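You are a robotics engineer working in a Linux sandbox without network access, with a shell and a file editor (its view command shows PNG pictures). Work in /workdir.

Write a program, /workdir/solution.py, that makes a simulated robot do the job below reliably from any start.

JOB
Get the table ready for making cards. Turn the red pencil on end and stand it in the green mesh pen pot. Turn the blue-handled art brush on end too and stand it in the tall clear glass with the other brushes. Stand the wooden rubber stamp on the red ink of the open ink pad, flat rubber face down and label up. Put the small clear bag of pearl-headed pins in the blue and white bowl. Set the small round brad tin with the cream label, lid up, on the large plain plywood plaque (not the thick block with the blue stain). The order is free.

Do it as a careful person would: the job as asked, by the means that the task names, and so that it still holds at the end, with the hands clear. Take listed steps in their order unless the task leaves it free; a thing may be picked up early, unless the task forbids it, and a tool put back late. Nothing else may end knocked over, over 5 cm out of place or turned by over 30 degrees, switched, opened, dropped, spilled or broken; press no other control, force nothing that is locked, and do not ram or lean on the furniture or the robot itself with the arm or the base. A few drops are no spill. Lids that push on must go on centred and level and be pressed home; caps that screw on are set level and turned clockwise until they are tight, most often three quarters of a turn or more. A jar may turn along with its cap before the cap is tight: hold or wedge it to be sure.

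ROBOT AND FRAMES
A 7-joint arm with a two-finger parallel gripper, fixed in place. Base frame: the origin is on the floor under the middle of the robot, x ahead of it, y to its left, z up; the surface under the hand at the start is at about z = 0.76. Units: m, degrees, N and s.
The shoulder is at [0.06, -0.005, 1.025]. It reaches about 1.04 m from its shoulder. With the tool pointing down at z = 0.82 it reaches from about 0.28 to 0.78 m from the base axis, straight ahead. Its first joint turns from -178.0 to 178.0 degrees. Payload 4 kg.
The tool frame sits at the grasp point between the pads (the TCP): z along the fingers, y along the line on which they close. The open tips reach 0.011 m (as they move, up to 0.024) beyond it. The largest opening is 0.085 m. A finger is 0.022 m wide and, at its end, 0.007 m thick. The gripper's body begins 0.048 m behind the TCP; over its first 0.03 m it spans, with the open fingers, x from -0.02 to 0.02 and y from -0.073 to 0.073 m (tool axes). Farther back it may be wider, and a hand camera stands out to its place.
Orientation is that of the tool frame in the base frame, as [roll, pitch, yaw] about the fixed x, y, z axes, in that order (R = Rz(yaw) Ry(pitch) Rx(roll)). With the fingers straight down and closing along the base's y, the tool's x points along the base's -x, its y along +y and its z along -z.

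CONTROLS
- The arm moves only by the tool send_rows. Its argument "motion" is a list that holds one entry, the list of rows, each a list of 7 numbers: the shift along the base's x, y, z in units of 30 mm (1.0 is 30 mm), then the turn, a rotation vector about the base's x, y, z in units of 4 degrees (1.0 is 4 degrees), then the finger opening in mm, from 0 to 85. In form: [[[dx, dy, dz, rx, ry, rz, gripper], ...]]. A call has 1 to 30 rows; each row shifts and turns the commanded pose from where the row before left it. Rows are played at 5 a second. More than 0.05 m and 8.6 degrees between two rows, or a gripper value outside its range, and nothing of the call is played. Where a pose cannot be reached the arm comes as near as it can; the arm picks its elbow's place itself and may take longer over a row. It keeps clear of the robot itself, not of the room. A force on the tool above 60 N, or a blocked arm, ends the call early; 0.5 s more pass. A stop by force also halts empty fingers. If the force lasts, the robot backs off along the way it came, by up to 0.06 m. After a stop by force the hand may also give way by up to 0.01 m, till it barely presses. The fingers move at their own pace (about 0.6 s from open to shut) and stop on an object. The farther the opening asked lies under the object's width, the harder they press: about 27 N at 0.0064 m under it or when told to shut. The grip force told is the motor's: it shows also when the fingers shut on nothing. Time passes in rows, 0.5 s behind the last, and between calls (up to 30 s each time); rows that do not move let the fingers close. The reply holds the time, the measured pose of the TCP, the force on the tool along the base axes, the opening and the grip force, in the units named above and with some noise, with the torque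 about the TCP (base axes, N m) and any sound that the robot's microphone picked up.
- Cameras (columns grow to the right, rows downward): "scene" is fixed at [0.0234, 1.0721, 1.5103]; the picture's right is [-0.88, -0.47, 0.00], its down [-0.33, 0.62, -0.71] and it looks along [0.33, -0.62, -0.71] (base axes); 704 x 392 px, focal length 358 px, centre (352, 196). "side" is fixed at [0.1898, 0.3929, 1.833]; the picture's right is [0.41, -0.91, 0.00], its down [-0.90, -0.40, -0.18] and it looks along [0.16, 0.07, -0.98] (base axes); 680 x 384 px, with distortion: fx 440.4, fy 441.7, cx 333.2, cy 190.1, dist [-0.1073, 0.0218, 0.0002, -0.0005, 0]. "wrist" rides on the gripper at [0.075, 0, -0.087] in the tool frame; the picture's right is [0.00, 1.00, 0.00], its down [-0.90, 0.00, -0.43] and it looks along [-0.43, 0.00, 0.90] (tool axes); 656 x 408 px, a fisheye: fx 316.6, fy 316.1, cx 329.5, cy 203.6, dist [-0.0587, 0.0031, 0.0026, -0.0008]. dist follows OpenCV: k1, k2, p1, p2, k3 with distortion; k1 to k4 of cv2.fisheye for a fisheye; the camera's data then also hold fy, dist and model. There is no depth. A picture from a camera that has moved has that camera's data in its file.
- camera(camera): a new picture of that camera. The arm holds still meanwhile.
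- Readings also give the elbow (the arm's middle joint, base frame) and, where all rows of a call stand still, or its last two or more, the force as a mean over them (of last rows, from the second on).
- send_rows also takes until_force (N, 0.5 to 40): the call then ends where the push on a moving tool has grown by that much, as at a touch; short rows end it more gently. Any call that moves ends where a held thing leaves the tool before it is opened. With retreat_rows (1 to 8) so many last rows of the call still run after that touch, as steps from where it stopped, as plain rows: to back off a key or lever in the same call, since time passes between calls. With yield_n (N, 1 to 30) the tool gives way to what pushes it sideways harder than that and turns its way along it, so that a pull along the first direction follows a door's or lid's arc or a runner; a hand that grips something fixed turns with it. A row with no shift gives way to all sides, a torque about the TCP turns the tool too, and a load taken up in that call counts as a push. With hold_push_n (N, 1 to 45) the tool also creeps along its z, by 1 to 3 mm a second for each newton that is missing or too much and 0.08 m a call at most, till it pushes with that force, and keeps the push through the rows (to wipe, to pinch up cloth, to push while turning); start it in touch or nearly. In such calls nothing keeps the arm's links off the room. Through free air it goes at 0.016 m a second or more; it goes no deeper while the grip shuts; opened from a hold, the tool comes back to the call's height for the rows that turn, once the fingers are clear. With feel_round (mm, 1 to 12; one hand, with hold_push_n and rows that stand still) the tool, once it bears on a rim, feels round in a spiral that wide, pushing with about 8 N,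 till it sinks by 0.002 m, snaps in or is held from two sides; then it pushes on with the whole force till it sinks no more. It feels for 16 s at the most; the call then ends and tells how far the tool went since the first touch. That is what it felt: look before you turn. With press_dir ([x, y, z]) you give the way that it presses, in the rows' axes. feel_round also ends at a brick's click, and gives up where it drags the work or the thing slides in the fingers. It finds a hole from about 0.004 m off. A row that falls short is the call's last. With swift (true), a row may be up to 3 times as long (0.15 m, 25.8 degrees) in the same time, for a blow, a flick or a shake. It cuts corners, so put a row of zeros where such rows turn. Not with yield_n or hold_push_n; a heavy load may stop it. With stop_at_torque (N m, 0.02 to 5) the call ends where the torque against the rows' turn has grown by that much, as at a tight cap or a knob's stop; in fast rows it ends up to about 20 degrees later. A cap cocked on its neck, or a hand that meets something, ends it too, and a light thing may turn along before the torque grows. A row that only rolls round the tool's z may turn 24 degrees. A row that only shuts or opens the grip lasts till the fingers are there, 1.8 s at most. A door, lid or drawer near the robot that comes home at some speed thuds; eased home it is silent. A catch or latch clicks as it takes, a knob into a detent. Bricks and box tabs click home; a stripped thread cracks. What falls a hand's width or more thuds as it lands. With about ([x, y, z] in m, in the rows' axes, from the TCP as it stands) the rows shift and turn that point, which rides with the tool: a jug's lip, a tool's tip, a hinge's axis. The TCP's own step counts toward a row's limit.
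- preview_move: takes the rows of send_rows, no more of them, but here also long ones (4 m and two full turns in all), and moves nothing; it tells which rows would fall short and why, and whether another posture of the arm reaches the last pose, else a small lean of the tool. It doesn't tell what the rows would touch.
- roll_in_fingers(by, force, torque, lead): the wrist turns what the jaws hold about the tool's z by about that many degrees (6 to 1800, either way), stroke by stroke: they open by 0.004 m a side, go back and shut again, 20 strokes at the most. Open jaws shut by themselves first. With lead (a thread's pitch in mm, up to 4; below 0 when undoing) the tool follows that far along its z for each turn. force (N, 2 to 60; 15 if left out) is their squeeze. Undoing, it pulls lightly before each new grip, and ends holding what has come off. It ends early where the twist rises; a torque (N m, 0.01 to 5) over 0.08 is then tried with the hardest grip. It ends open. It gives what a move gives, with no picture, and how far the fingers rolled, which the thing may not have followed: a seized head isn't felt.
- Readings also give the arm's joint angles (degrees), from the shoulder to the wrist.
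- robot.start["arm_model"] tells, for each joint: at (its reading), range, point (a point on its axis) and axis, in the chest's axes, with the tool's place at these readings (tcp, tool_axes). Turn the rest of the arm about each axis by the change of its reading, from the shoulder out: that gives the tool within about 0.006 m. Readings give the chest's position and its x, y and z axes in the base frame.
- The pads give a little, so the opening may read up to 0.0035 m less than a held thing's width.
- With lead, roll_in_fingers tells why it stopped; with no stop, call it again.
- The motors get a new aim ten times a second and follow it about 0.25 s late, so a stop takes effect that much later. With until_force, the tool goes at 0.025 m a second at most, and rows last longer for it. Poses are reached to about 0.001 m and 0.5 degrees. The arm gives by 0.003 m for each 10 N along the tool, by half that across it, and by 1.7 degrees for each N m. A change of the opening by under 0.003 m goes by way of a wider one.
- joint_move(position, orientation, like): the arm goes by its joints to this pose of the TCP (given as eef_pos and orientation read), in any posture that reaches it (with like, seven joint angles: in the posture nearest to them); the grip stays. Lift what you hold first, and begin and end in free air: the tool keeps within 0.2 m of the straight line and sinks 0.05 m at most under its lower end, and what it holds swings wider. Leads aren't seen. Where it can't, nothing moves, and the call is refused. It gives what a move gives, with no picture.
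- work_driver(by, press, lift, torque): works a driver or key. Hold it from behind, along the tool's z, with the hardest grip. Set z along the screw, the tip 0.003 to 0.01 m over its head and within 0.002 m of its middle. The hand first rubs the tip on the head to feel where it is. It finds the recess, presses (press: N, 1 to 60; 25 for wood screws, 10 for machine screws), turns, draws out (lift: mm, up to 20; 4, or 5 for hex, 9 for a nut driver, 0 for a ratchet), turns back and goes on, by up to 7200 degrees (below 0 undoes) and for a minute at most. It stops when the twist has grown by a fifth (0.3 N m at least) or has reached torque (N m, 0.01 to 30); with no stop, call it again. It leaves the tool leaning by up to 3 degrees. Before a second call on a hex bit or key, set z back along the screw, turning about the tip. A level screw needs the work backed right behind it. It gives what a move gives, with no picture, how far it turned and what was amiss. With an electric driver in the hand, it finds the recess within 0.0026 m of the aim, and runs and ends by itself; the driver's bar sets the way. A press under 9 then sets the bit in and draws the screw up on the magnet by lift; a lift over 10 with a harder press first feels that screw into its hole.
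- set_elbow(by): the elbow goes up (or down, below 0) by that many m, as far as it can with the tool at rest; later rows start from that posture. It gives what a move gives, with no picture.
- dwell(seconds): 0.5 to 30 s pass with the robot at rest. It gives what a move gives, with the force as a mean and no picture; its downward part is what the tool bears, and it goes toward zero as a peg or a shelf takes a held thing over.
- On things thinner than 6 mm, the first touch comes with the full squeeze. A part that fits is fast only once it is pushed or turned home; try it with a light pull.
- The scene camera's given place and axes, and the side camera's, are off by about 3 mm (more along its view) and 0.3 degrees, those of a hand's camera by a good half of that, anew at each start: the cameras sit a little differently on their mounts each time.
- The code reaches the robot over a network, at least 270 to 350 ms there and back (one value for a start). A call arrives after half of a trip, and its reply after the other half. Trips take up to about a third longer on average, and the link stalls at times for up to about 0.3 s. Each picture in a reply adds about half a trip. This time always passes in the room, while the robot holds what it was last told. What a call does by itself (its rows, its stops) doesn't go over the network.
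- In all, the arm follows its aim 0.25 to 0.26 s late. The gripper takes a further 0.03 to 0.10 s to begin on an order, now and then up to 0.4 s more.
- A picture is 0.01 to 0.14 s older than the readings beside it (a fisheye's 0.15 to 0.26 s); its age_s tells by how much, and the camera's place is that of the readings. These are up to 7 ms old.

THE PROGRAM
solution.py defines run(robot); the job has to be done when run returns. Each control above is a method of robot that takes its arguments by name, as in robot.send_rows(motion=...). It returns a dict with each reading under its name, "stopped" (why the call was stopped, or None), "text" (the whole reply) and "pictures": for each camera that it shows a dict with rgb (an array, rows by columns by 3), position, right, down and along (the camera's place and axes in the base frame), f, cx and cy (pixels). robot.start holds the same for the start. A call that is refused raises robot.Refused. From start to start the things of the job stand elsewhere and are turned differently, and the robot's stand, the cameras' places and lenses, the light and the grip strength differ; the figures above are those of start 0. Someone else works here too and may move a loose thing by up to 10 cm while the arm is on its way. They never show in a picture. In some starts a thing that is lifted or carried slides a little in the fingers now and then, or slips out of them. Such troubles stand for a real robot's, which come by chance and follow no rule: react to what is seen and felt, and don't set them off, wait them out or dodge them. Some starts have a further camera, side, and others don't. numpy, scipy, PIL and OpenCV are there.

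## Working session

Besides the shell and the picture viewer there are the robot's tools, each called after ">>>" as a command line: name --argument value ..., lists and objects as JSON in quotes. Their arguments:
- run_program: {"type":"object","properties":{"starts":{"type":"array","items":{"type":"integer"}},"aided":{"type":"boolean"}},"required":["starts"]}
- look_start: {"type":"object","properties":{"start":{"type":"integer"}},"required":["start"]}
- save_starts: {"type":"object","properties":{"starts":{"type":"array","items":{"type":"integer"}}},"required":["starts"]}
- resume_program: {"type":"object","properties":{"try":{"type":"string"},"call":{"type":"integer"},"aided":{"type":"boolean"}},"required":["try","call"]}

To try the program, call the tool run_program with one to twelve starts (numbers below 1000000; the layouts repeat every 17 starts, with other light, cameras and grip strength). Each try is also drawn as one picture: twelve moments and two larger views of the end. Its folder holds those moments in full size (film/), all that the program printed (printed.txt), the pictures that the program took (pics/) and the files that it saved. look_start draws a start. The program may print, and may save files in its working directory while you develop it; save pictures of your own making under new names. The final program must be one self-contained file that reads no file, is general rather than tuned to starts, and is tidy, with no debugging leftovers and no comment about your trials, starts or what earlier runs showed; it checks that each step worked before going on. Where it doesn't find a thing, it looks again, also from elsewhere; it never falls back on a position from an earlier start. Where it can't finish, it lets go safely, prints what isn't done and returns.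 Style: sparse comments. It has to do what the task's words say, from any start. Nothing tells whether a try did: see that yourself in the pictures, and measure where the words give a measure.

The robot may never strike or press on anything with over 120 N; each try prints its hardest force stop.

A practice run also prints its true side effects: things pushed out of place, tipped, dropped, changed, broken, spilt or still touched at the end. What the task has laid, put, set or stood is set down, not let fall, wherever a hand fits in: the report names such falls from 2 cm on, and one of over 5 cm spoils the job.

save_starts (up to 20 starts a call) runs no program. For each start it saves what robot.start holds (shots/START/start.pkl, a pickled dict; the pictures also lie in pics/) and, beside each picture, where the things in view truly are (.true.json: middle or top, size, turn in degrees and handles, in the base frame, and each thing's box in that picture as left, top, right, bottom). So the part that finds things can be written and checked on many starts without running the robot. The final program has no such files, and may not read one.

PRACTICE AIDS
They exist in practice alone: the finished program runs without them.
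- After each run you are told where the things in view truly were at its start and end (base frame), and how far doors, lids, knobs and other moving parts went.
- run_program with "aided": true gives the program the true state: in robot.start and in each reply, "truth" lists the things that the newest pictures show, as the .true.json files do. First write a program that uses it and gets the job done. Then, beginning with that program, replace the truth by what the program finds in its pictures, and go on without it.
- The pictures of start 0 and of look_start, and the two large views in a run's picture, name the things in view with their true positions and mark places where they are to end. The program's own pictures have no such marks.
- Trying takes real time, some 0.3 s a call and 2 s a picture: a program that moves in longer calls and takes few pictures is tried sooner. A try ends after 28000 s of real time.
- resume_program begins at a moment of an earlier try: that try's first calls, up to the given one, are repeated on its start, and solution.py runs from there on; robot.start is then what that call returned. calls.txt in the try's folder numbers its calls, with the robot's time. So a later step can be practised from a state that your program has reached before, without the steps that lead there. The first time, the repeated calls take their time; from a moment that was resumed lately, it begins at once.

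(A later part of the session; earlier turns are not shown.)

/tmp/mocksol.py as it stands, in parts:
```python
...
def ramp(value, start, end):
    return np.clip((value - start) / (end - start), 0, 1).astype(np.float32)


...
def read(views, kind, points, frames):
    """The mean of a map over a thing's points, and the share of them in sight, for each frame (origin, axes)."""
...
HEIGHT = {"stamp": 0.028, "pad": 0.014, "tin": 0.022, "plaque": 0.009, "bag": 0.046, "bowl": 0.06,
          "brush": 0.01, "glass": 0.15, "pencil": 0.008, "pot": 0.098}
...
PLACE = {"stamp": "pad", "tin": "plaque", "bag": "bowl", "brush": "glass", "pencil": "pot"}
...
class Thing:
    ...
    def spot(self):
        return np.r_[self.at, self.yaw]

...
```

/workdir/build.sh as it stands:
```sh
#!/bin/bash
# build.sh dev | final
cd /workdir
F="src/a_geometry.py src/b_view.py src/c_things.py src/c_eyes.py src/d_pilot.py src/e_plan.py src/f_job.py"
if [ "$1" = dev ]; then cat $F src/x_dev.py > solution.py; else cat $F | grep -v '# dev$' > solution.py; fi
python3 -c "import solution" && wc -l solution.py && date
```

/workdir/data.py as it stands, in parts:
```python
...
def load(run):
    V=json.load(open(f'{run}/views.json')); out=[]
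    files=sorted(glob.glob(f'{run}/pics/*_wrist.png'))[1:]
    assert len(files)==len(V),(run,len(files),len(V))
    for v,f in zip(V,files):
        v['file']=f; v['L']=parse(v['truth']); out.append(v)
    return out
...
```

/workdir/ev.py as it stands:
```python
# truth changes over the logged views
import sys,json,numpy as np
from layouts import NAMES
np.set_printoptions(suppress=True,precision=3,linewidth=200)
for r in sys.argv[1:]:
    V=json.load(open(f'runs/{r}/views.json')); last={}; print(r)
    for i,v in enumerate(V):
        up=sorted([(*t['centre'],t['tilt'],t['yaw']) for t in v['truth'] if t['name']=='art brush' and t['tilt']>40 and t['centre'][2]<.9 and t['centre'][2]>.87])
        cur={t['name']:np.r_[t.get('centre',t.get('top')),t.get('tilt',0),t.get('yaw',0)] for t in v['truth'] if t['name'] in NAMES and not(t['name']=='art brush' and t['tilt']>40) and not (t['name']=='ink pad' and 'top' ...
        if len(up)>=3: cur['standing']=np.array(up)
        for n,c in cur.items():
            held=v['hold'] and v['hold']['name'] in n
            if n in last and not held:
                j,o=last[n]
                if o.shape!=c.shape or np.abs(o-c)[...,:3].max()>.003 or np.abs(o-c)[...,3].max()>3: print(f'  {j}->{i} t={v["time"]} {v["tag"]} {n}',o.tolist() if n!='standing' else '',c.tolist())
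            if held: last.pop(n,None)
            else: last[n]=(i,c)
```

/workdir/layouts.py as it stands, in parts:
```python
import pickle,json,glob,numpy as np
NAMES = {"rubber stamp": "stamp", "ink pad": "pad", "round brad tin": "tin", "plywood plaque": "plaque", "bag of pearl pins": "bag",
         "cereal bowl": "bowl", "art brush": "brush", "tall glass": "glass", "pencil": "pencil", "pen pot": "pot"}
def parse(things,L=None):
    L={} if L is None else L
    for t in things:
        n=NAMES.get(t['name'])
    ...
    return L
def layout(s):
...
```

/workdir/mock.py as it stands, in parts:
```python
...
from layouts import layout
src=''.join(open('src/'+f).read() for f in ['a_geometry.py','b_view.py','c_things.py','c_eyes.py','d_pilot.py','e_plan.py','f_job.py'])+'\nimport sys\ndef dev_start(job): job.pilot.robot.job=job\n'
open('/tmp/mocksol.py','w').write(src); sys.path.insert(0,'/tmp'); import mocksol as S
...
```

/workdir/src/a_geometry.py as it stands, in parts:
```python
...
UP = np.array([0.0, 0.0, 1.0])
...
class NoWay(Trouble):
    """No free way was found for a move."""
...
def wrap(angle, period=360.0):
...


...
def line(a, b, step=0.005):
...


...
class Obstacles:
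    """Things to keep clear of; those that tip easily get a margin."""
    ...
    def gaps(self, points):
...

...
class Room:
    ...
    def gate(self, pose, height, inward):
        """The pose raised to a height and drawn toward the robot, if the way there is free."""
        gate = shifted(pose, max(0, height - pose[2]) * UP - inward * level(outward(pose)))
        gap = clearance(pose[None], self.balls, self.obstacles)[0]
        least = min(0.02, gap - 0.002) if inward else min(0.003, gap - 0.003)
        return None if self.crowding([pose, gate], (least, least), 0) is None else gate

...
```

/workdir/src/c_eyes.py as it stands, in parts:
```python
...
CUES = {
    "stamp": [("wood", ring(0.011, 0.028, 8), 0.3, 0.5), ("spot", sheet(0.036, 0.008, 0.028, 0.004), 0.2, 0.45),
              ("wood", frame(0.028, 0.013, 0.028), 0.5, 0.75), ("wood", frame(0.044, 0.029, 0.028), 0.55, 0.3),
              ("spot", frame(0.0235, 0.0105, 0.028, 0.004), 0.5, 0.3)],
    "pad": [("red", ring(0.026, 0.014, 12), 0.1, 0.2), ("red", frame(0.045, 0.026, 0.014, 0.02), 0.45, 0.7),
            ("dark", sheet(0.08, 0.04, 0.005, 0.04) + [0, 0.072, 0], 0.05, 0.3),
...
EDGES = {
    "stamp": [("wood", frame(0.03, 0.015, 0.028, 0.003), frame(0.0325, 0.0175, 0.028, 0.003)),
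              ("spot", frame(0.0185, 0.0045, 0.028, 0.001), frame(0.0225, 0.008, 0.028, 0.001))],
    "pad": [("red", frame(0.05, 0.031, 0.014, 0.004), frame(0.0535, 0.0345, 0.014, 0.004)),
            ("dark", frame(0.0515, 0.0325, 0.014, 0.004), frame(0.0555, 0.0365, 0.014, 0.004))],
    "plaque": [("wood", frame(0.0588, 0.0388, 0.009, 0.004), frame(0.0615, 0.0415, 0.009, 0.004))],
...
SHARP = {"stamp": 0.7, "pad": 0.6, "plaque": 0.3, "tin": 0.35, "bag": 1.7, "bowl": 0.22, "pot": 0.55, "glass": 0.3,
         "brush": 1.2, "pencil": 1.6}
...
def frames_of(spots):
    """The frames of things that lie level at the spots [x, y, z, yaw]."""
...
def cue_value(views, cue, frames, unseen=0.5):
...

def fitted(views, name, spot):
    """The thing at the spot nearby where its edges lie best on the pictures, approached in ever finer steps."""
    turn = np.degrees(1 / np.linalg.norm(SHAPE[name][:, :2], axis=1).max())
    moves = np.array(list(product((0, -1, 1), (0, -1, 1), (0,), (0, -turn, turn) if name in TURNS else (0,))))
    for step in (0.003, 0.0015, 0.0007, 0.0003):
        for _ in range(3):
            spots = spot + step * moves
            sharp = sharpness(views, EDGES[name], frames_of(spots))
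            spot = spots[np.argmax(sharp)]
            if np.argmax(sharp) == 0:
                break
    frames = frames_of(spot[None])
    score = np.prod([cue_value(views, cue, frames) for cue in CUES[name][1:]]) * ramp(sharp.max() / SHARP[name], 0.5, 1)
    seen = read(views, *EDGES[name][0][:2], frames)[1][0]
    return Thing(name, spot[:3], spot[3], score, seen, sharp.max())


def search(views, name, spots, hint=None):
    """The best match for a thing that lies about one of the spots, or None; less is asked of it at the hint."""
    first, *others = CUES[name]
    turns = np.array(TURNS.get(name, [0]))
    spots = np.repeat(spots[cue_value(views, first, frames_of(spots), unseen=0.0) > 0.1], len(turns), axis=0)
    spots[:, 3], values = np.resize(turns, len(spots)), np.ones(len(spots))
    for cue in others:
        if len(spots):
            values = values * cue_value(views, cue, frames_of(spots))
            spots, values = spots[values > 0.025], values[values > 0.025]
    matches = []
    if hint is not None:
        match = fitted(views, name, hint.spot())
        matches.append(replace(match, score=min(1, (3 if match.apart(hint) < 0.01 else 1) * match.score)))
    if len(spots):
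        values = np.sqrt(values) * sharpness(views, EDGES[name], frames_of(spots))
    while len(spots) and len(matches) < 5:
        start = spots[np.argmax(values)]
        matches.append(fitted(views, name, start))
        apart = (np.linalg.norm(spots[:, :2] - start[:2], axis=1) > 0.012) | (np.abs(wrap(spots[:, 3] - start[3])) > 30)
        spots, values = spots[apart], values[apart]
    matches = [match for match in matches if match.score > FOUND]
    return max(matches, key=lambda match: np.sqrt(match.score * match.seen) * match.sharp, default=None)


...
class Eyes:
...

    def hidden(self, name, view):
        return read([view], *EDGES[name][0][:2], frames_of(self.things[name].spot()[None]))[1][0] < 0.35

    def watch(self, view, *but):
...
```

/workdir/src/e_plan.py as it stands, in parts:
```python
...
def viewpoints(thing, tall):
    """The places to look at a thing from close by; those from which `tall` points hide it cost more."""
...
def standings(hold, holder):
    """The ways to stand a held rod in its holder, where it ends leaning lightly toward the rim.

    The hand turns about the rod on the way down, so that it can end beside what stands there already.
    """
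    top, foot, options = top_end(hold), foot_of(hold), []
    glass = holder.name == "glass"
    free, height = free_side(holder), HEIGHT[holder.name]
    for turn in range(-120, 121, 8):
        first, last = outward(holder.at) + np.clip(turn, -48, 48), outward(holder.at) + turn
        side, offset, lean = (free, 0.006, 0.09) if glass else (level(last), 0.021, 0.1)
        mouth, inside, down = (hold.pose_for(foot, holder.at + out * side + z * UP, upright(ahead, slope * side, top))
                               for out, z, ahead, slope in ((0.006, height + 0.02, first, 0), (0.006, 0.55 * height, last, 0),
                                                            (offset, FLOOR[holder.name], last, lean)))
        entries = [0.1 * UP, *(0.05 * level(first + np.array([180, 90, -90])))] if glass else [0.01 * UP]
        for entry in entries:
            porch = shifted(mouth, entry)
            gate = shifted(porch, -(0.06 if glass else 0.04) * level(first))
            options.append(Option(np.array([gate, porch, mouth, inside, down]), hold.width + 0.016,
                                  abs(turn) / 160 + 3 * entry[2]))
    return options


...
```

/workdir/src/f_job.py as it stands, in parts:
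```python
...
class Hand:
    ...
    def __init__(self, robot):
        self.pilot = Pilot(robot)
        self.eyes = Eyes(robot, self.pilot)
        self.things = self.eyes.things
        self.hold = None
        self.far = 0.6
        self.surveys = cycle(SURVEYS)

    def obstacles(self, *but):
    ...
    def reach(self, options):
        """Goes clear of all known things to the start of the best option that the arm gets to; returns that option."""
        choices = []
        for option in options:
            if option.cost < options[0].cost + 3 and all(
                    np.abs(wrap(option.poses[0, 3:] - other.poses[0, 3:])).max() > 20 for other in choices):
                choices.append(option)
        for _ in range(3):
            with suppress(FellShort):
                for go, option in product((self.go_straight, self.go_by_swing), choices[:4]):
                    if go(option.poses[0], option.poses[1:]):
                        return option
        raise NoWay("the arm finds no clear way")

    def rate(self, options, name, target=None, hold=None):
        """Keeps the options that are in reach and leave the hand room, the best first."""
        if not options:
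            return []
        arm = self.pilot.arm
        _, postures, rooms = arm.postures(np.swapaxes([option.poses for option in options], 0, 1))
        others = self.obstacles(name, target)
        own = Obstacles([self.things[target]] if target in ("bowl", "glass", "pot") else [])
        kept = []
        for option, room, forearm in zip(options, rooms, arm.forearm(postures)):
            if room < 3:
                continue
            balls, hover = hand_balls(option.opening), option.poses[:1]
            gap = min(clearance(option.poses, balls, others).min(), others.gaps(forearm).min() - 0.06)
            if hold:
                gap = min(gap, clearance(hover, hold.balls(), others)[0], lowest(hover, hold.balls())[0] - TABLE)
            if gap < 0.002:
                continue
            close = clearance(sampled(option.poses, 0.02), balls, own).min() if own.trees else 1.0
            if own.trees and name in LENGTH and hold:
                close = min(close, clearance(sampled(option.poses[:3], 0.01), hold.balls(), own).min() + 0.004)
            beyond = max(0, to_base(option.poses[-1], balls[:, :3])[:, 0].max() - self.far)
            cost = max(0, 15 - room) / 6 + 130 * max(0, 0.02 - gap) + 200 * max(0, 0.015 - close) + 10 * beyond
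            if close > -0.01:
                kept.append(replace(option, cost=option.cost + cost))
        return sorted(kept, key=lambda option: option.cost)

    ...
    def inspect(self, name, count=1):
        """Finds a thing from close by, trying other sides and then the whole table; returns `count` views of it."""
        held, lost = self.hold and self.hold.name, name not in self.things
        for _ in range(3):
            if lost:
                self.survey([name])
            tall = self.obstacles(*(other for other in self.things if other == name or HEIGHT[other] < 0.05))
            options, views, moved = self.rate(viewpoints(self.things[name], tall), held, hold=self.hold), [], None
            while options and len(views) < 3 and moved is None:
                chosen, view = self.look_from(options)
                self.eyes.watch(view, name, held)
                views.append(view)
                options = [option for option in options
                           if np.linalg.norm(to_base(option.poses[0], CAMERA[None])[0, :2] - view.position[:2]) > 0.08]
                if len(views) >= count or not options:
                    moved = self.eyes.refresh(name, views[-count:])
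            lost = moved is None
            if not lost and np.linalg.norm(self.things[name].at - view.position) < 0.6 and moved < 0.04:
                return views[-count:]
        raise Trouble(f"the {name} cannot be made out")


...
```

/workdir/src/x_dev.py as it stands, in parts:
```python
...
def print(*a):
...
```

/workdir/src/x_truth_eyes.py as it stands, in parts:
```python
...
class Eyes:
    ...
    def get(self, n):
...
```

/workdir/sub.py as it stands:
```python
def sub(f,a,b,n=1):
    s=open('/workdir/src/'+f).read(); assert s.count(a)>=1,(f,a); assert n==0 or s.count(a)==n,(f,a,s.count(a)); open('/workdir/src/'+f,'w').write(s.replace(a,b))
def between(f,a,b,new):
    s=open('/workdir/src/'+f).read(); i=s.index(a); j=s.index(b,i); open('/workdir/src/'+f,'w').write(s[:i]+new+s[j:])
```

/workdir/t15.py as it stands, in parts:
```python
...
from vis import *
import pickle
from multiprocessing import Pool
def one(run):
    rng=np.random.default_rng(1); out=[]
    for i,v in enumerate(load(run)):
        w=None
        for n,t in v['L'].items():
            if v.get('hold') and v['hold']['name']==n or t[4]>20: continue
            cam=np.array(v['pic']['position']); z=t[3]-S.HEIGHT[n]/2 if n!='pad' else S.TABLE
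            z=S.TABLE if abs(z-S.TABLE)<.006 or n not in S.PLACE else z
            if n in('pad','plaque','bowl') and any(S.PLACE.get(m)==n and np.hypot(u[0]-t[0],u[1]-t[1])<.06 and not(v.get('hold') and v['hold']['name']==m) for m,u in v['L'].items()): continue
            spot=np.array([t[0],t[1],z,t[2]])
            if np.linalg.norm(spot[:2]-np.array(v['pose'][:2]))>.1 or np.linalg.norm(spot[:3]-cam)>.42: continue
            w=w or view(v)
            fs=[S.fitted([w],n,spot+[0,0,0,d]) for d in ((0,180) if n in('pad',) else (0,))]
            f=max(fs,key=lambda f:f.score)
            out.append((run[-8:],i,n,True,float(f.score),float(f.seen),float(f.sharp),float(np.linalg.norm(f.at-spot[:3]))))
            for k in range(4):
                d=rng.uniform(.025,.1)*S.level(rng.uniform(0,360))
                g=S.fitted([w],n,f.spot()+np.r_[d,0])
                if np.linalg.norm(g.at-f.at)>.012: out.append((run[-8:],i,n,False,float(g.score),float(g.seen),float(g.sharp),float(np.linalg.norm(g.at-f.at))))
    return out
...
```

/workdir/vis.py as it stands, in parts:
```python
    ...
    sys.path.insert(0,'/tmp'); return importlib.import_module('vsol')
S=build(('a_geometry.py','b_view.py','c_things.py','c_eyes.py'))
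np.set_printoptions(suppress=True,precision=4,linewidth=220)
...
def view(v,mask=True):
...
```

```bash
cd /workdir && python3 ev.py 012_start204 012_start207 | cut -c1-250; python3 - <<'E'
import json,numpy as np
for r,idx in (('012_start204',(9,10)),('012_start207',(42,43,44,45,62,63))):
    V=json.load(open(f'/workdir/runs/{r}/views.json'))
    for i in idx: print(r,i,V[i]['time'],np.round(V[i]['pose'],3).tolist(),V[i]['tag'],[(t['name'],t['centre'],t['tilt'],t['yaw']) for t in V[i]['truth'] if t['name'] in('rubber stamp','pencil','art brush') and t['centre'][2]<.8])
E
for r in runs/011*; do python3 - $r <<'E'
import json,sys,numpy as np
V=json.load(open(sys.argv[1]+'/views.json'))
print(sys.argv[1],len(V),[ (i,t['name'],t['tilt']) for i,v in enumerate(V) for t in v['truth'] if t['name'] in('rubber stamp','round brad tin','bag of pearl pins') and t.get('tilt',0)>25 and not v['hold']][:3])
E
done; cat runs/011_start110/printed.txt | cut -c1-200 | head -30
```

```text
012_start204
  9->10 t=92.0 look/look_from/inspect rubber stamp [0.513, 0.315, 0.774, 0.0, -85.0] [0.638, 0.375, 0.774, 0.0, -31.0]
  51->52 t=373.1 look/look_from/inspect art brush [0.364, 0.278, 0.765, 0.0, 53.0] [0.366, 0.282, 0.765, 0.0, 113.0]
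  59->60 t=426.8 look/stand/deliver standing  [[0.604, 0.221, 0.886, 83.0, -176.0], [0.605, 0.212, 0.886, 86.0, -159.0], [0.624, 0.23, 0.884, 76.0, 12.0], [0.628, 0.201, 0.884, 94.0, -120.0]]
  60->61 t=439.9 look/look_from/inspect standing  [[0.605, 0.219, 0.886, 83.0, -172.0], [0.606, 0.211, 0.886, 86.0, -150.0], [0.628, 0.201, 0.884, 94.0, -120.0], [0.637, 0.227, 0.881, 69.0, 3.0]]
012_start207
  42->43 t=301.7 look/look_from/inspect art brush [0.504, 0.012, 0.765, 0.0, -79.0] [0.513, -0.007, 0.765, 36.0, -74.0]
  54->55 t=370.4 look/stand/deliver standing  [[0.791, -0.095, 0.884, 95.0, 97.0], [0.8, -0.122, 0.886, 92.0, -78.0], [0.819, -0.091, 0.886, 87.0, 54.0], [0.825, -0.1, 0.886, 84.0, 23.0]]
  55->56 t=383.8 look/look_from/inspect standing  [[0.791, -0.095, 0.884, 95.0, 97.0], [0.793, -0.126, 0.886, 95.0, -119.0], [0.819, -0.091, 0.886, 87.0, 54.0], [0.825, -0.1, 0.886, 84.0, 23.0]]
  62->63 t=428.3 look/look_from/inspect pencil [0.297, -0.148, 0.764, 0.0, 99.0] [0.337, -0.16, 0.764, 68.0, 110.0]
012_start204 9 75.4 [0.515, 0.318, 0.793, -84.5, 21.9, 0.2] look/take/bring [('pencil', [0.325, 0.491, 0.764], 0, 104.0), ('art brush', [0.364, 0.278, 0.765], 0, 53.0), ('rubber stamp', [0.513, 0.315, 0.774], 0, -85.0)]
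012_start204 10 92.0 [0.696, 0.397, 0.912, 32.0, 20.9, -0.2] look/look_from/inspect [('pencil', [0.325, 0.491, 0.764], 0, 104.0), ('art brush', [0.364, 0.278, 0.765], 0, 53.0), ('rubber stamp', [0.638, 0.375, 0.774], 0, -31.0)]
012_start207 42 286.2 [0.517, -0.063, 0.784, 100.7, 54.9, 0.1] look/take/bring [('pencil', [0.297, -0.148, 0.764], 0, 99.0), ('art brush', [0.504, 0.012, 0.765], 0, -79.0), ('rubber stamp', [0.808, 0.071, 0.788], 0, 2.0)]
012_start207 43 301.7 [0.674, -0.087, 1.096, -8.1, 39.5, 0.2] look/look_from/inspect [('pencil', [0.297, -0.148, 0.764], 0, 99.0), ('art brush', [0.513, -0.007, 0.765], 36, -74.0), ('rubber stamp', [0.808, 0.071, 0.788], 0, 2.0)]
012_start207 44 305.5 [0.724, 0.0, 1.093, -53.5, 39.4, 0.3] look/look_from/inspect [('pencil', [0.297, -0.148, 0.764], 0, 99.0), ('art brush', [0.513, -0.007, 0.765], 36, -74.0), ('rubber stamp', [0.808, 0.071, 0.788], 0, 2.0)]
012_start207 45 310.6 [0.696, -0.186, 1.098, 37.2, 39.6, -0.6] look/look_from/inspect [('pencil', [0.297, -0.148, 0.764], 0, 99.0), ('art brush', [0.513, -0.007, 0.765], 36, -74.0), ('rubber stamp', [0.808, 0.071, 0.788], 0, 2.0)]
012_start207 62 412.9 [0.306, -0.213, 0.784, 99.9, 47.9, -0.2] look/take/bring [('pencil', [0.297, -0.148, 0.764], 0, 99.0), ('rubber stamp', [0.808, 0.071, 0.788], 0, 2.0)]
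012_start207 63 428.3 [0.355, -0.106, 0.952, -19.6, 10.1, 0.3] look/look_from/inspect [('pencil', [0.337, -0.16, 0.764], 68, 110.0), ('rubber stamp', [0.808, 0.071, 0.788], 0, 2.0)]
runs/011_start102 18 []
runs/011_start108 18 []
runs/011_start109 18 []
runs/011_start110 18 []
runs/011_start111 18 []
runs/011_start112 18 []
runs/011_start113 18 []
runs/011_start114 18 []
runs/011_start115 18 []
runs/011_start116 18 []
runs/011_start117 18 []
runs/011_start118 18 []
```

```bash
cd /workdir && export OMP_NUM_THREADS=1 OPENBLAS_NUM_THREADS=1 && python3 - <<'E'
from sub import *
sub('c_eyes.py','def fitted(views, name, spot):','def fitted(views, name, spot, pardoned=0):')
sub('c_eyes.py','''    score = np.prod([cue_value(views, cue, frames) for cue in CUES[name][1:]]) * ramp(sharp.max() / SHARP[name], 0.5, 1)
''','''    values = np.sort([cue_value(views, cue, frames)[0] for cue in CUES[name][1:]])
    score = np.prod(values[pardoned:]) * ramp(sharp.max() / SHARP[name], 0.5, 1)
''')
s=open('t15.py').read()
s=s.replace("fs=[S.fitted([w],n,spot+[0,0,0,d]) for","fs=[S.fitted([w],n,spot+[0,0,0,d],P) for").replace("f.spot()+np.r_[d,0])","f.spot()+np.r_[d,0],P)").replace("import pickle","import pickle\nP=int(sys.argv[1])").replace("if np.linalg.norm(g.at-f.at)>.012:","if np.linalg.norm(g.at-f.at)>.012 and np.linalg.norm(g.at-f.at-d)<.01:")
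s+="    print([ (r[0],r[1],r[2],round(r[4],2),round(r[5],2),round(r[6],2),round(r[7],3)) for r in R if not r[3] and r[5]>.3 and r[4]>.1][:40])\n"
open('t15.py','w').write(s)
E
time python3 t15.py 1
```

```text
stamp 105 hidden 5 true<.3/.1/.05 [np.int64(0), np.int64(0), np.int64(0)] err [0.0015 0.0026 0.0039] | false 352 >.3/.1/.05/.02 [np.int64(4), np.int64(10), np.int64(14), np.int64(15)]
pad 38 hidden 7 true<.3/.1/.05 [np.int64(0), np.int64(0), np.int64(0)] err [0.0016 0.0035 0.0051] | false 119 >.3/.1/.05/.02 [np.int64(12), np.int64(12), np.int64(12), np.int64(12)]
plaque 38 hidden 2 true<.3/.1/.05 [np.int64(0), np.int64(0), np.int64(0)] err [0.0008 0.0024 0.0034] | false 104 >.3/.1/.05/.02 [np.int64(12), np.int64(14), np.int64(15), np.int64(15)]
tin 93 hidden 3 true<.3/.1/.05 [np.int64(5), np.int64(4), np.int64(4)] err [0.0011 0.0031 0.0069] | false 296 >.3/.1/.05/.02 [np.int64(1), np.int64(4), np.int64(4), np.int64(6)]
bag 76 hidden 0 true<.3/.1/.05 [np.int64(1), np.int64(1), np.int64(1)] err [0.0023 0.0042 0.0056] | false 174 >.3/.1/.05/.02 [np.int64(0), np.int64(0), np.int64(0), np.int64(0)]
bowl 39 hidden 0 true<.3/.1/.05 [np.int64(0), np.int64(0), np.int64(0)] err [0.0011 0.0016 0.0019] | false 115 >.3/.1/.05/.02 [np.int64(0), np.int64(0), np.int64(0), np.int64(0)]
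pot 87 hidden 5 true<.3/.1/.05 [np.int64(0), np.int64(0), np.int64(0)] err [0.0016 0.0033 0.0038] | false 314 >.3/.1/.05/.02 [np.int64(1), np.int64(6), np.int64(6), np.int64(6)]
glass 34 hidden 4 true<.3/.1/.05 [np.int64(0), np.int64(0), np.int64(0)] err [0.0019 0.0045 0.0049] | false 122 >.3/.1/.05/.02 [np.int64(0), np.int64(2), np.int64(2), np.int64(2)]
brush 74 hidden 0 true<.3/.1/.05 [np.int64(0), np.int64(0), np.int64(0)] err [0.0017 0.0041 0.0051] | false 262 >.3/.1/.05/.02 [np.int64(2), np.int64(3), np.int64(4), np.int64(4)]
pencil 100 hidden 4 true<.3/.1/.05 [np.int64(3), np.int64(0), np.int64(0)] err [0.0015 0.0042 0.0081] | false 376 >.3/.1/.05/.02 [np.int64(1), np.int64(1), np.int64(5), np.int64(7)]
[('start112', 12, 'bag', 0.0, 0.51, 0.82), ('start207', 21, 'tin', 0.03, 1.0, 0.21), ('start207', 22, 'tin', 0.0, 1.0, 0.08), ('start207', 79, 'tin', 0.0, 1.0, 0.17), ('start207', 80, 'tin', 0.0, 1.0, 0.17)]
[('start102', 7, 'plaque', 0.48, 0.92, 0.27, 0.049), ('start102', 10, 'pad', 1.0, 1.0, 0.69, 0.024), ('start108', 7, 'plaque', 0.48, 0.92, 0.29, 0.05), ('start110', 7, 'plaque', 0.28, 1.0, 0.22, 0.059), ('start110', 7, 'plaque', 0.21, 0.84, 0.22, 0.073), ('start111', 10, 'pad', 0.52, 1.0, 0.57, 0.029), ('start112', 10, 'pad', 0.45, 0.86, 0.47, 0.056), ('start116', 7, 'plaque', 0.53, 0.96, 0.31, 0.05), ('start118', 7, 'plaque', 0.52, 0.9, 0.3, 0.045), ('start118', 10, 'pad', 0.93, 1.0, 0.7, 0.022), ('start204', 11, 'pad', 0.54, 1.0, 0.48, 0.046), ('start204', 16, 'stamp', 0.51, 0.34, 0.73, 0.079), ('start204', 18, 'pad', 1.0, 0.42, 0.71, 0.037), ('start207', 7, 'stamp', 0.12, 1.0, 0.51, 0.028), ('start207', 13, 'stamp', 0.25, 1.0, 0.46, 0.044), ('start207', 15, 'tin', 0.11, 1.0, 0.26, 0.074), ('start207', 16, 'tin', 0.32, 1.0, 0.23, 0.075), ('start219', 20, 'pad',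 0.97, 0.42, 0.59, 0.032), ('start219', 26, 'plaque', 1.0, 0.59, 0.3, 0.038), ('start219', 88, 'tin', 0.15, 1.0, 0.28, 0.034), ('start221', 10, 'pad', 1.0, 0.33, 0.69, 0.022), ('start221', 12, 'pad', 1.0, 0.43, 0.67, 0.037), ('start221', 12, 'pad', 1.0, 0.42, 0.66, 0.038), ('start221', 30, 'plaque', 0.57, 0.62, 0.24, 0.05), ('start221', 30, 'plaque', 0.79, 0.74, 0.27, 0.033), ('start221', 32, 'plaque', 0.92, 0.34, 0.33, 0.025), ('start221', 33, 'tin', 0.19, 1.0, 0.29, 0.029), ('start221', 46, 'brush', 0.17, 1.0, 0.7, 0.029), ('start221', 55, 'glass', 0.19, 0.3, 0.21, 0.062), ('start221', 73, 'stamp', 0.9, 1.0, 0.76, 0.026), ('start225', 6, 'stamp', 0.2, 1.0, 0.42, 0.089), ('start225', 9, 'stamp', 0.37, 0.56, 0.49, 0.043), ('start225', 12, 'pot', 0.2, 0.34, 0.4, 0.052), ('start225', 12, 'pot', 0.35, 0.45, 0.41, 0.037), ('start225', 12, 'stamp', 0.24, 1.0, 0.43, 0.079), ('start225', 16, 'pot', 0.12, 0.55, 0.33, 0.041), ('start225', 16, 'pot', 0.17, 0.36, 0.32, 0.039), ('start225', 19, 'pot', 0.11, 0.61, 0.31, 0.025), ('start229', 14, 'pad', 0.65, 0.98, 0.56, 0.056), ('start229', 22, 'plaque', 1.0, 0.55, 0.41, 0.029)]
real	0m34.076s
user	0m59.741s
sys	0m4.621s
```

```bash
cd /workdir && export OMP_NUM_THREADS=1 OPENBLAS_NUM_THREADS=1 && python3 - <<'E'
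from sub import *
sub('c_eyes.py','''def fitted(views, name, spot, pardoned=0):
    """The thing at the spot nearby where its edges lie best on the pictures, approached in ever finer steps."""
''','''def fitted(views, name, start, expected=False):
    """The thing at the spot near `start` where its edges lie best on the pictures; less is asked where it is expected."""
    spot = start
''')
sub('c_eyes.py','''    score = np.prod(values[pardoned:]) * ramp(sharp.max() / SHARP[name], 0.5, 1)
''','''    if expected and np.linalg.norm((spot - start)[:2]) < 0.006 and name in PLACE:
        values = values[1:]
    score = np.prod(values) * ramp(sharp.max() / SHARP[name], 0.5, 1)
''')
sub('c_eyes.py','''        match = fitted(views, name, hint.spot())
''','''        match = fitted(views, name, hint.spot(), expected=True)
''')
sub('c_eyes.py','''    def hidden(self, name, view):
        return read([view], *EDGES[name][0][:2], frames_of(self.things[name].spot()[None]))[1][0] < 0.35
''','''    def tall(self, but):
        return Obstacles(thing for name, thing in self.things.items() if name != but and HEIGHT[name] > 0.05)

    def hidden(self, name, view):
        thing = self.things[name]
        return (read([view], *EDGES[name][0][:2], frames_of(thing.spot()[None]))[1][0] < 0.35
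                or self.tall(name).gaps(line(thing.at + 0.03 * UP, view.position)).min() < 0)
''')
sub('f_job.py','''            tall = self.obstacles(*(other for other in self.things if other == name or HEIGHT[other] < 0.05))
            options, views, moved = self.rate(viewpoints(self.things[name], tall), held, hold=self.hold), [], None
''','''            options = self.rate(viewpoints(self.things[name], self.eyes.tall(name)), held, hold=self.hold)
            views, moved = [], None
''')
sub('a_geometry.py','min(0.003, gap - 0.003)','min(0.003, gap - 0.006)')
sub('f_job.py','''        self.far = 0.6
''','''        self.far = 0.6
        self.missed = np.zeros((0, 6))
''')
sub('f_job.py','''        raise NoWay("the arm finds no clear way")
''','''        self.missed = np.vstack([self.missed] + [option.poses[0] for option in choices[:4]])
        raise NoWay("the arm finds no clear way")
''')
sub('f_job.py','''            if close > -0.01:
''','''            cost += 3 * (np.abs(wrap(self.missed - hover)) < [0.01, 0.01, 0.01, 10, 10, 10]).all(1).sum()
            if close > -0.01:
''')
sub('e_plan.py','((0.006, height + 0.02, first, 0)','((0.006, height + 0.028, first, 0)')
s=open('t15.py').read()
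s=s.replace("np.linalg.norm(g.at-f.at-d)<.01","np.linalg.norm(g.at-f.at-d)<.1")
open('t15.py','w').write(s)
E
python3 t15.py 1 | cut -c1-900 | sed 's/np.int64//g'; python3 mock.py 0 17 | cut -c1-250
```

```text
stamp 105 hidden 5 true<.3/.1/.05 [(0), (0), (0)] err [0.0015 0.0026 0.0039] | false 413 >.3/.1/.05/.02 [(4), (8), (15), (19)]
pad 38 hidden 7 true<.3/.1/.05 [(0), (0), (0)] err [0.0016 0.0035 0.0051] | false 152 >.3/.1/.05/.02 [(3), (9), (13), (16)]
plaque 38 hidden 2 true<.3/.1/.05 [(0), (0), (0)] err [0.0008 0.0024 0.0034] | false 130 >.3/.1/.05/.02 [(0), (9), (12), (14)]
tin 93 hidden 3 true<.3/.1/.05 [(6), (5), (5)] err [0.0011 0.0031 0.0069] | false 361 >.3/.1/.05/.02 [(0), (1), (1), (2)]
bag 76 hidden 0 true<.3/.1/.05 [(1), (1), (1)] err [0.0023 0.0042 0.0056] | false 285 >.3/.1/.05/.02 [(0), (0), (0), (0)]
bowl 39 hidden 0 true<.3/.1/.05 [(0), (0), (0)] err [0.0011 0.0016 0.0019] | false 125 >.3/.1/.05/.02 [(0), (0), (0), (0)]
pot 87 hidden 5 true<.3/.1/.05 [(0), (0), (0)] err [0.0016 0.0033 0.0038] | false 326 >.3/.1/.05/.02 [(0), (1), (3), (4)]
glass 34 hidden 4 true<.3/.1/.05 [(0), (0), (0)] err [0.0019 0.0045 0.0049] | false 128 >.3/.1/.05/.02 [(0), (0), (0), (1)]
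brush 74 hidden 0 true<.3/.1/.05 [(0), (0), (0)] err [0.0017 0.0041 0.0051] | false 275 >.3/.1/.05/.02 [(1), (4), (4), (5)]
pencil 100 hidden 4 true<.3/.1/.05 [(3), (0), (0)] err [0.0015 0.0042 0.0081] | false 391 >.3/.1/.05/.02 [(0), (0), (3), (4)]
[('start112', 12, 'bag', 0.0, 0.51, 0.82), ('start207', 21, 'tin', 0.03, 1.0, 0.21), ('start207', 22, 'tin', 0.0, 1.0, 0.08), ('start207', 79, 'tin', 0.0, 1.0, 0.17), ('start207', 80, 'tin', 0.0, 1.0, 0.17), ('start236', 68, 'tin', 0.01, 1.0, 0.39)]
[('start102', 7, 'plaque', 0.25, 0.92, 0.27, 0.049), ('start102', 10, 'pad', 0.93, 1.0, 0.69, 0.024), ('start108', 7, 'plaque', 0.25, 0.92, 0.29, 0.05), ('start111', 10, 'pad', 0.11, 1.0, 0.57, 0.029), ('start112', 7, 'plaque', 0.15, 1.0, 0.24, 0.054), ('start112', 10, 'pad', 0.22, 0.86, 0.47, 0.056), ('start113', 10, 'pad', 0.28, 0.85, 0.5, 0.053), ('start114', 7, 'plaque', 0.25, 0.83, 0.31, 0.059), ('start114', 12, 'brush', 0.11, 0.79, 1.25, 0.023), ('start116', 7, 'plaque', 0.22, 0.96, 0.31, 0.05), ('start117', 7, 'plaque', 0.28, 1.0, 0.34, 0.041), ('start118', 7, 'plaque', 0.27, 0.9, 0.3, 0.045), ('start118', 10, 'pad', 0.42, 1.0, 0.7, 0.022), ('start204', 11, 'pad', 0.12, 1.0, 0.48, 0.046), ('start207', 13, 'stamp', 0.25, 1.0, 0.46, 0.044), ('start219', 88, 'tin', 0.15, 1.0, 0.28, 0.034), ('start221', 10, 'pad', 0.33, 0.33, 0.69, 0.022), ('start221', 32, 'plaque', 0.11, 0.34, 0.33, 
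1 t=296 calls=129 pics=62 jumps=0 cpu=22 placed=5 ['brush'] ['st1.03', 'ti0.0', 'ba2.36', 'br0.51', 'pe2.33'] [] []
0 t=296 calls=129 pics=62 jumps=0 cpu=23 placed=5 ['brush'] ['st1.41', 'ti0.16', 'ba3.54', 'br3.27', 'pe1.1'] [] []
2 t=253 calls=111 pics=58 jumps=0 cpu=14 placed=5 [] ['st0.5', 'ti0.32', 'ba1.98', 'br0.25', 'pe0.08'] [] []
3 t=297 calls=129 pics=62 jumps=0 cpu=21 placed=5 ['brush'] ['st0.59', 'ti0.0', 'ba1.97', 'br0.3', 'pe0.03'] [] []
5 t=293 calls=128 pics=62 jumps=0 cpu=20 placed=5 ['brush'] ['st1.21', 'ti0.18', 'ba2.56', 'br0.65', 'pe0.28'] [] []
4 t=307 calls=132 pics=65 jumps=0 cpu=29 placed=5 ['brush'] ['st3.51', 'ti0.0', 'ba2.9', 'br0.36', 'pe1.77'] [] []
7 t=259 calls=112 pics=58 jumps=0 cpu=12 placed=5 [] ['st0.67', 'ti0.18', 'ba2.57', 'br0.25', 'pe0.26'] [] []
6 t=284 calls=127 pics=62 jumps=0 cpu=19 placed=5 ['brush'] ['st0.73', 'ti0.0', 'ba4.73', 'br0.82', 'pe0.28'] [] []
8 t=264 calls=112 pics=58 jumps=0 cpu=18 placed=5 [] ['st3.28', 'ti0.0', 'ba2.74', 'br1.56', 'pe0.19'] [] []
9 t=297 calls=129 pics=62 jumps=0 cpu=19 placed=5 ['brush'] ['st3.03', 'ti0.18', 'ba2.29', 'br0.47', 'pe0.03'] [] []
10 t=353 calls=161 pics=70 jumps=0 cpu=31 placed=5 ['stamp', 'brush', 'pencil'] ['st1.28', 'ti0.18', 'ba3.1', 'br0.51', 'pe0.23'] [] []
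11 t=305 calls=131 pics=62 jumps=0 cpu=30 placed=5 ['pencil'] ['st1.09', 'ti0.18', 'ba5.45', 'br0.5', 'pe0.53'] [] ['DBG 22 [   0.477    0.372    1.044 -138.271  -45.       0.   ] [   0.403    0.306    1.044 -138.271  -45.      -0.   ] out of reach']
12 t=281 calls=127 pics=62 jumps=0 cpu=20 placed=5 ['brush'] ['st0.76', 'ti0.24', 'ba1.88', 'br0.75', 'pe0.03'] [] []
13 t=295 calls=129 pics=62 jumps=0 cpu=16 placed=5 ['brush'] ['st0.91', 'ti0.0', 'ba1.99', 'br0.45', 'pe0.63'] [] []
14 t=288 calls=128 pics=62 jumps=0 cpu=15 placed=5 ['brush'] ['st1.63', 'ti0.0', 'ba2.5', 'br0.5', 'pe0.23'] [] []
15 t=366 calls=162 pics=70 jumps=0 cpu=32 placed=5 ['stamp', 'brush', 'pencil'] ['st0.69', 'ti0.0', 'ba1.98', 'br1.88', 'pe0.23'] [] []
16 t=332 calls=143 pics=66 jumps=0 cpu=31 placed=5 ['stamp', 'brush'] ['st0.62', 'ti0.0', 'ba1.98', 'br1.46', 'pe0.08'] [] []
```

```bash
cd /workdir && ./build.sh dev
```

```text
1643 solution.py
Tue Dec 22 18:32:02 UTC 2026
```

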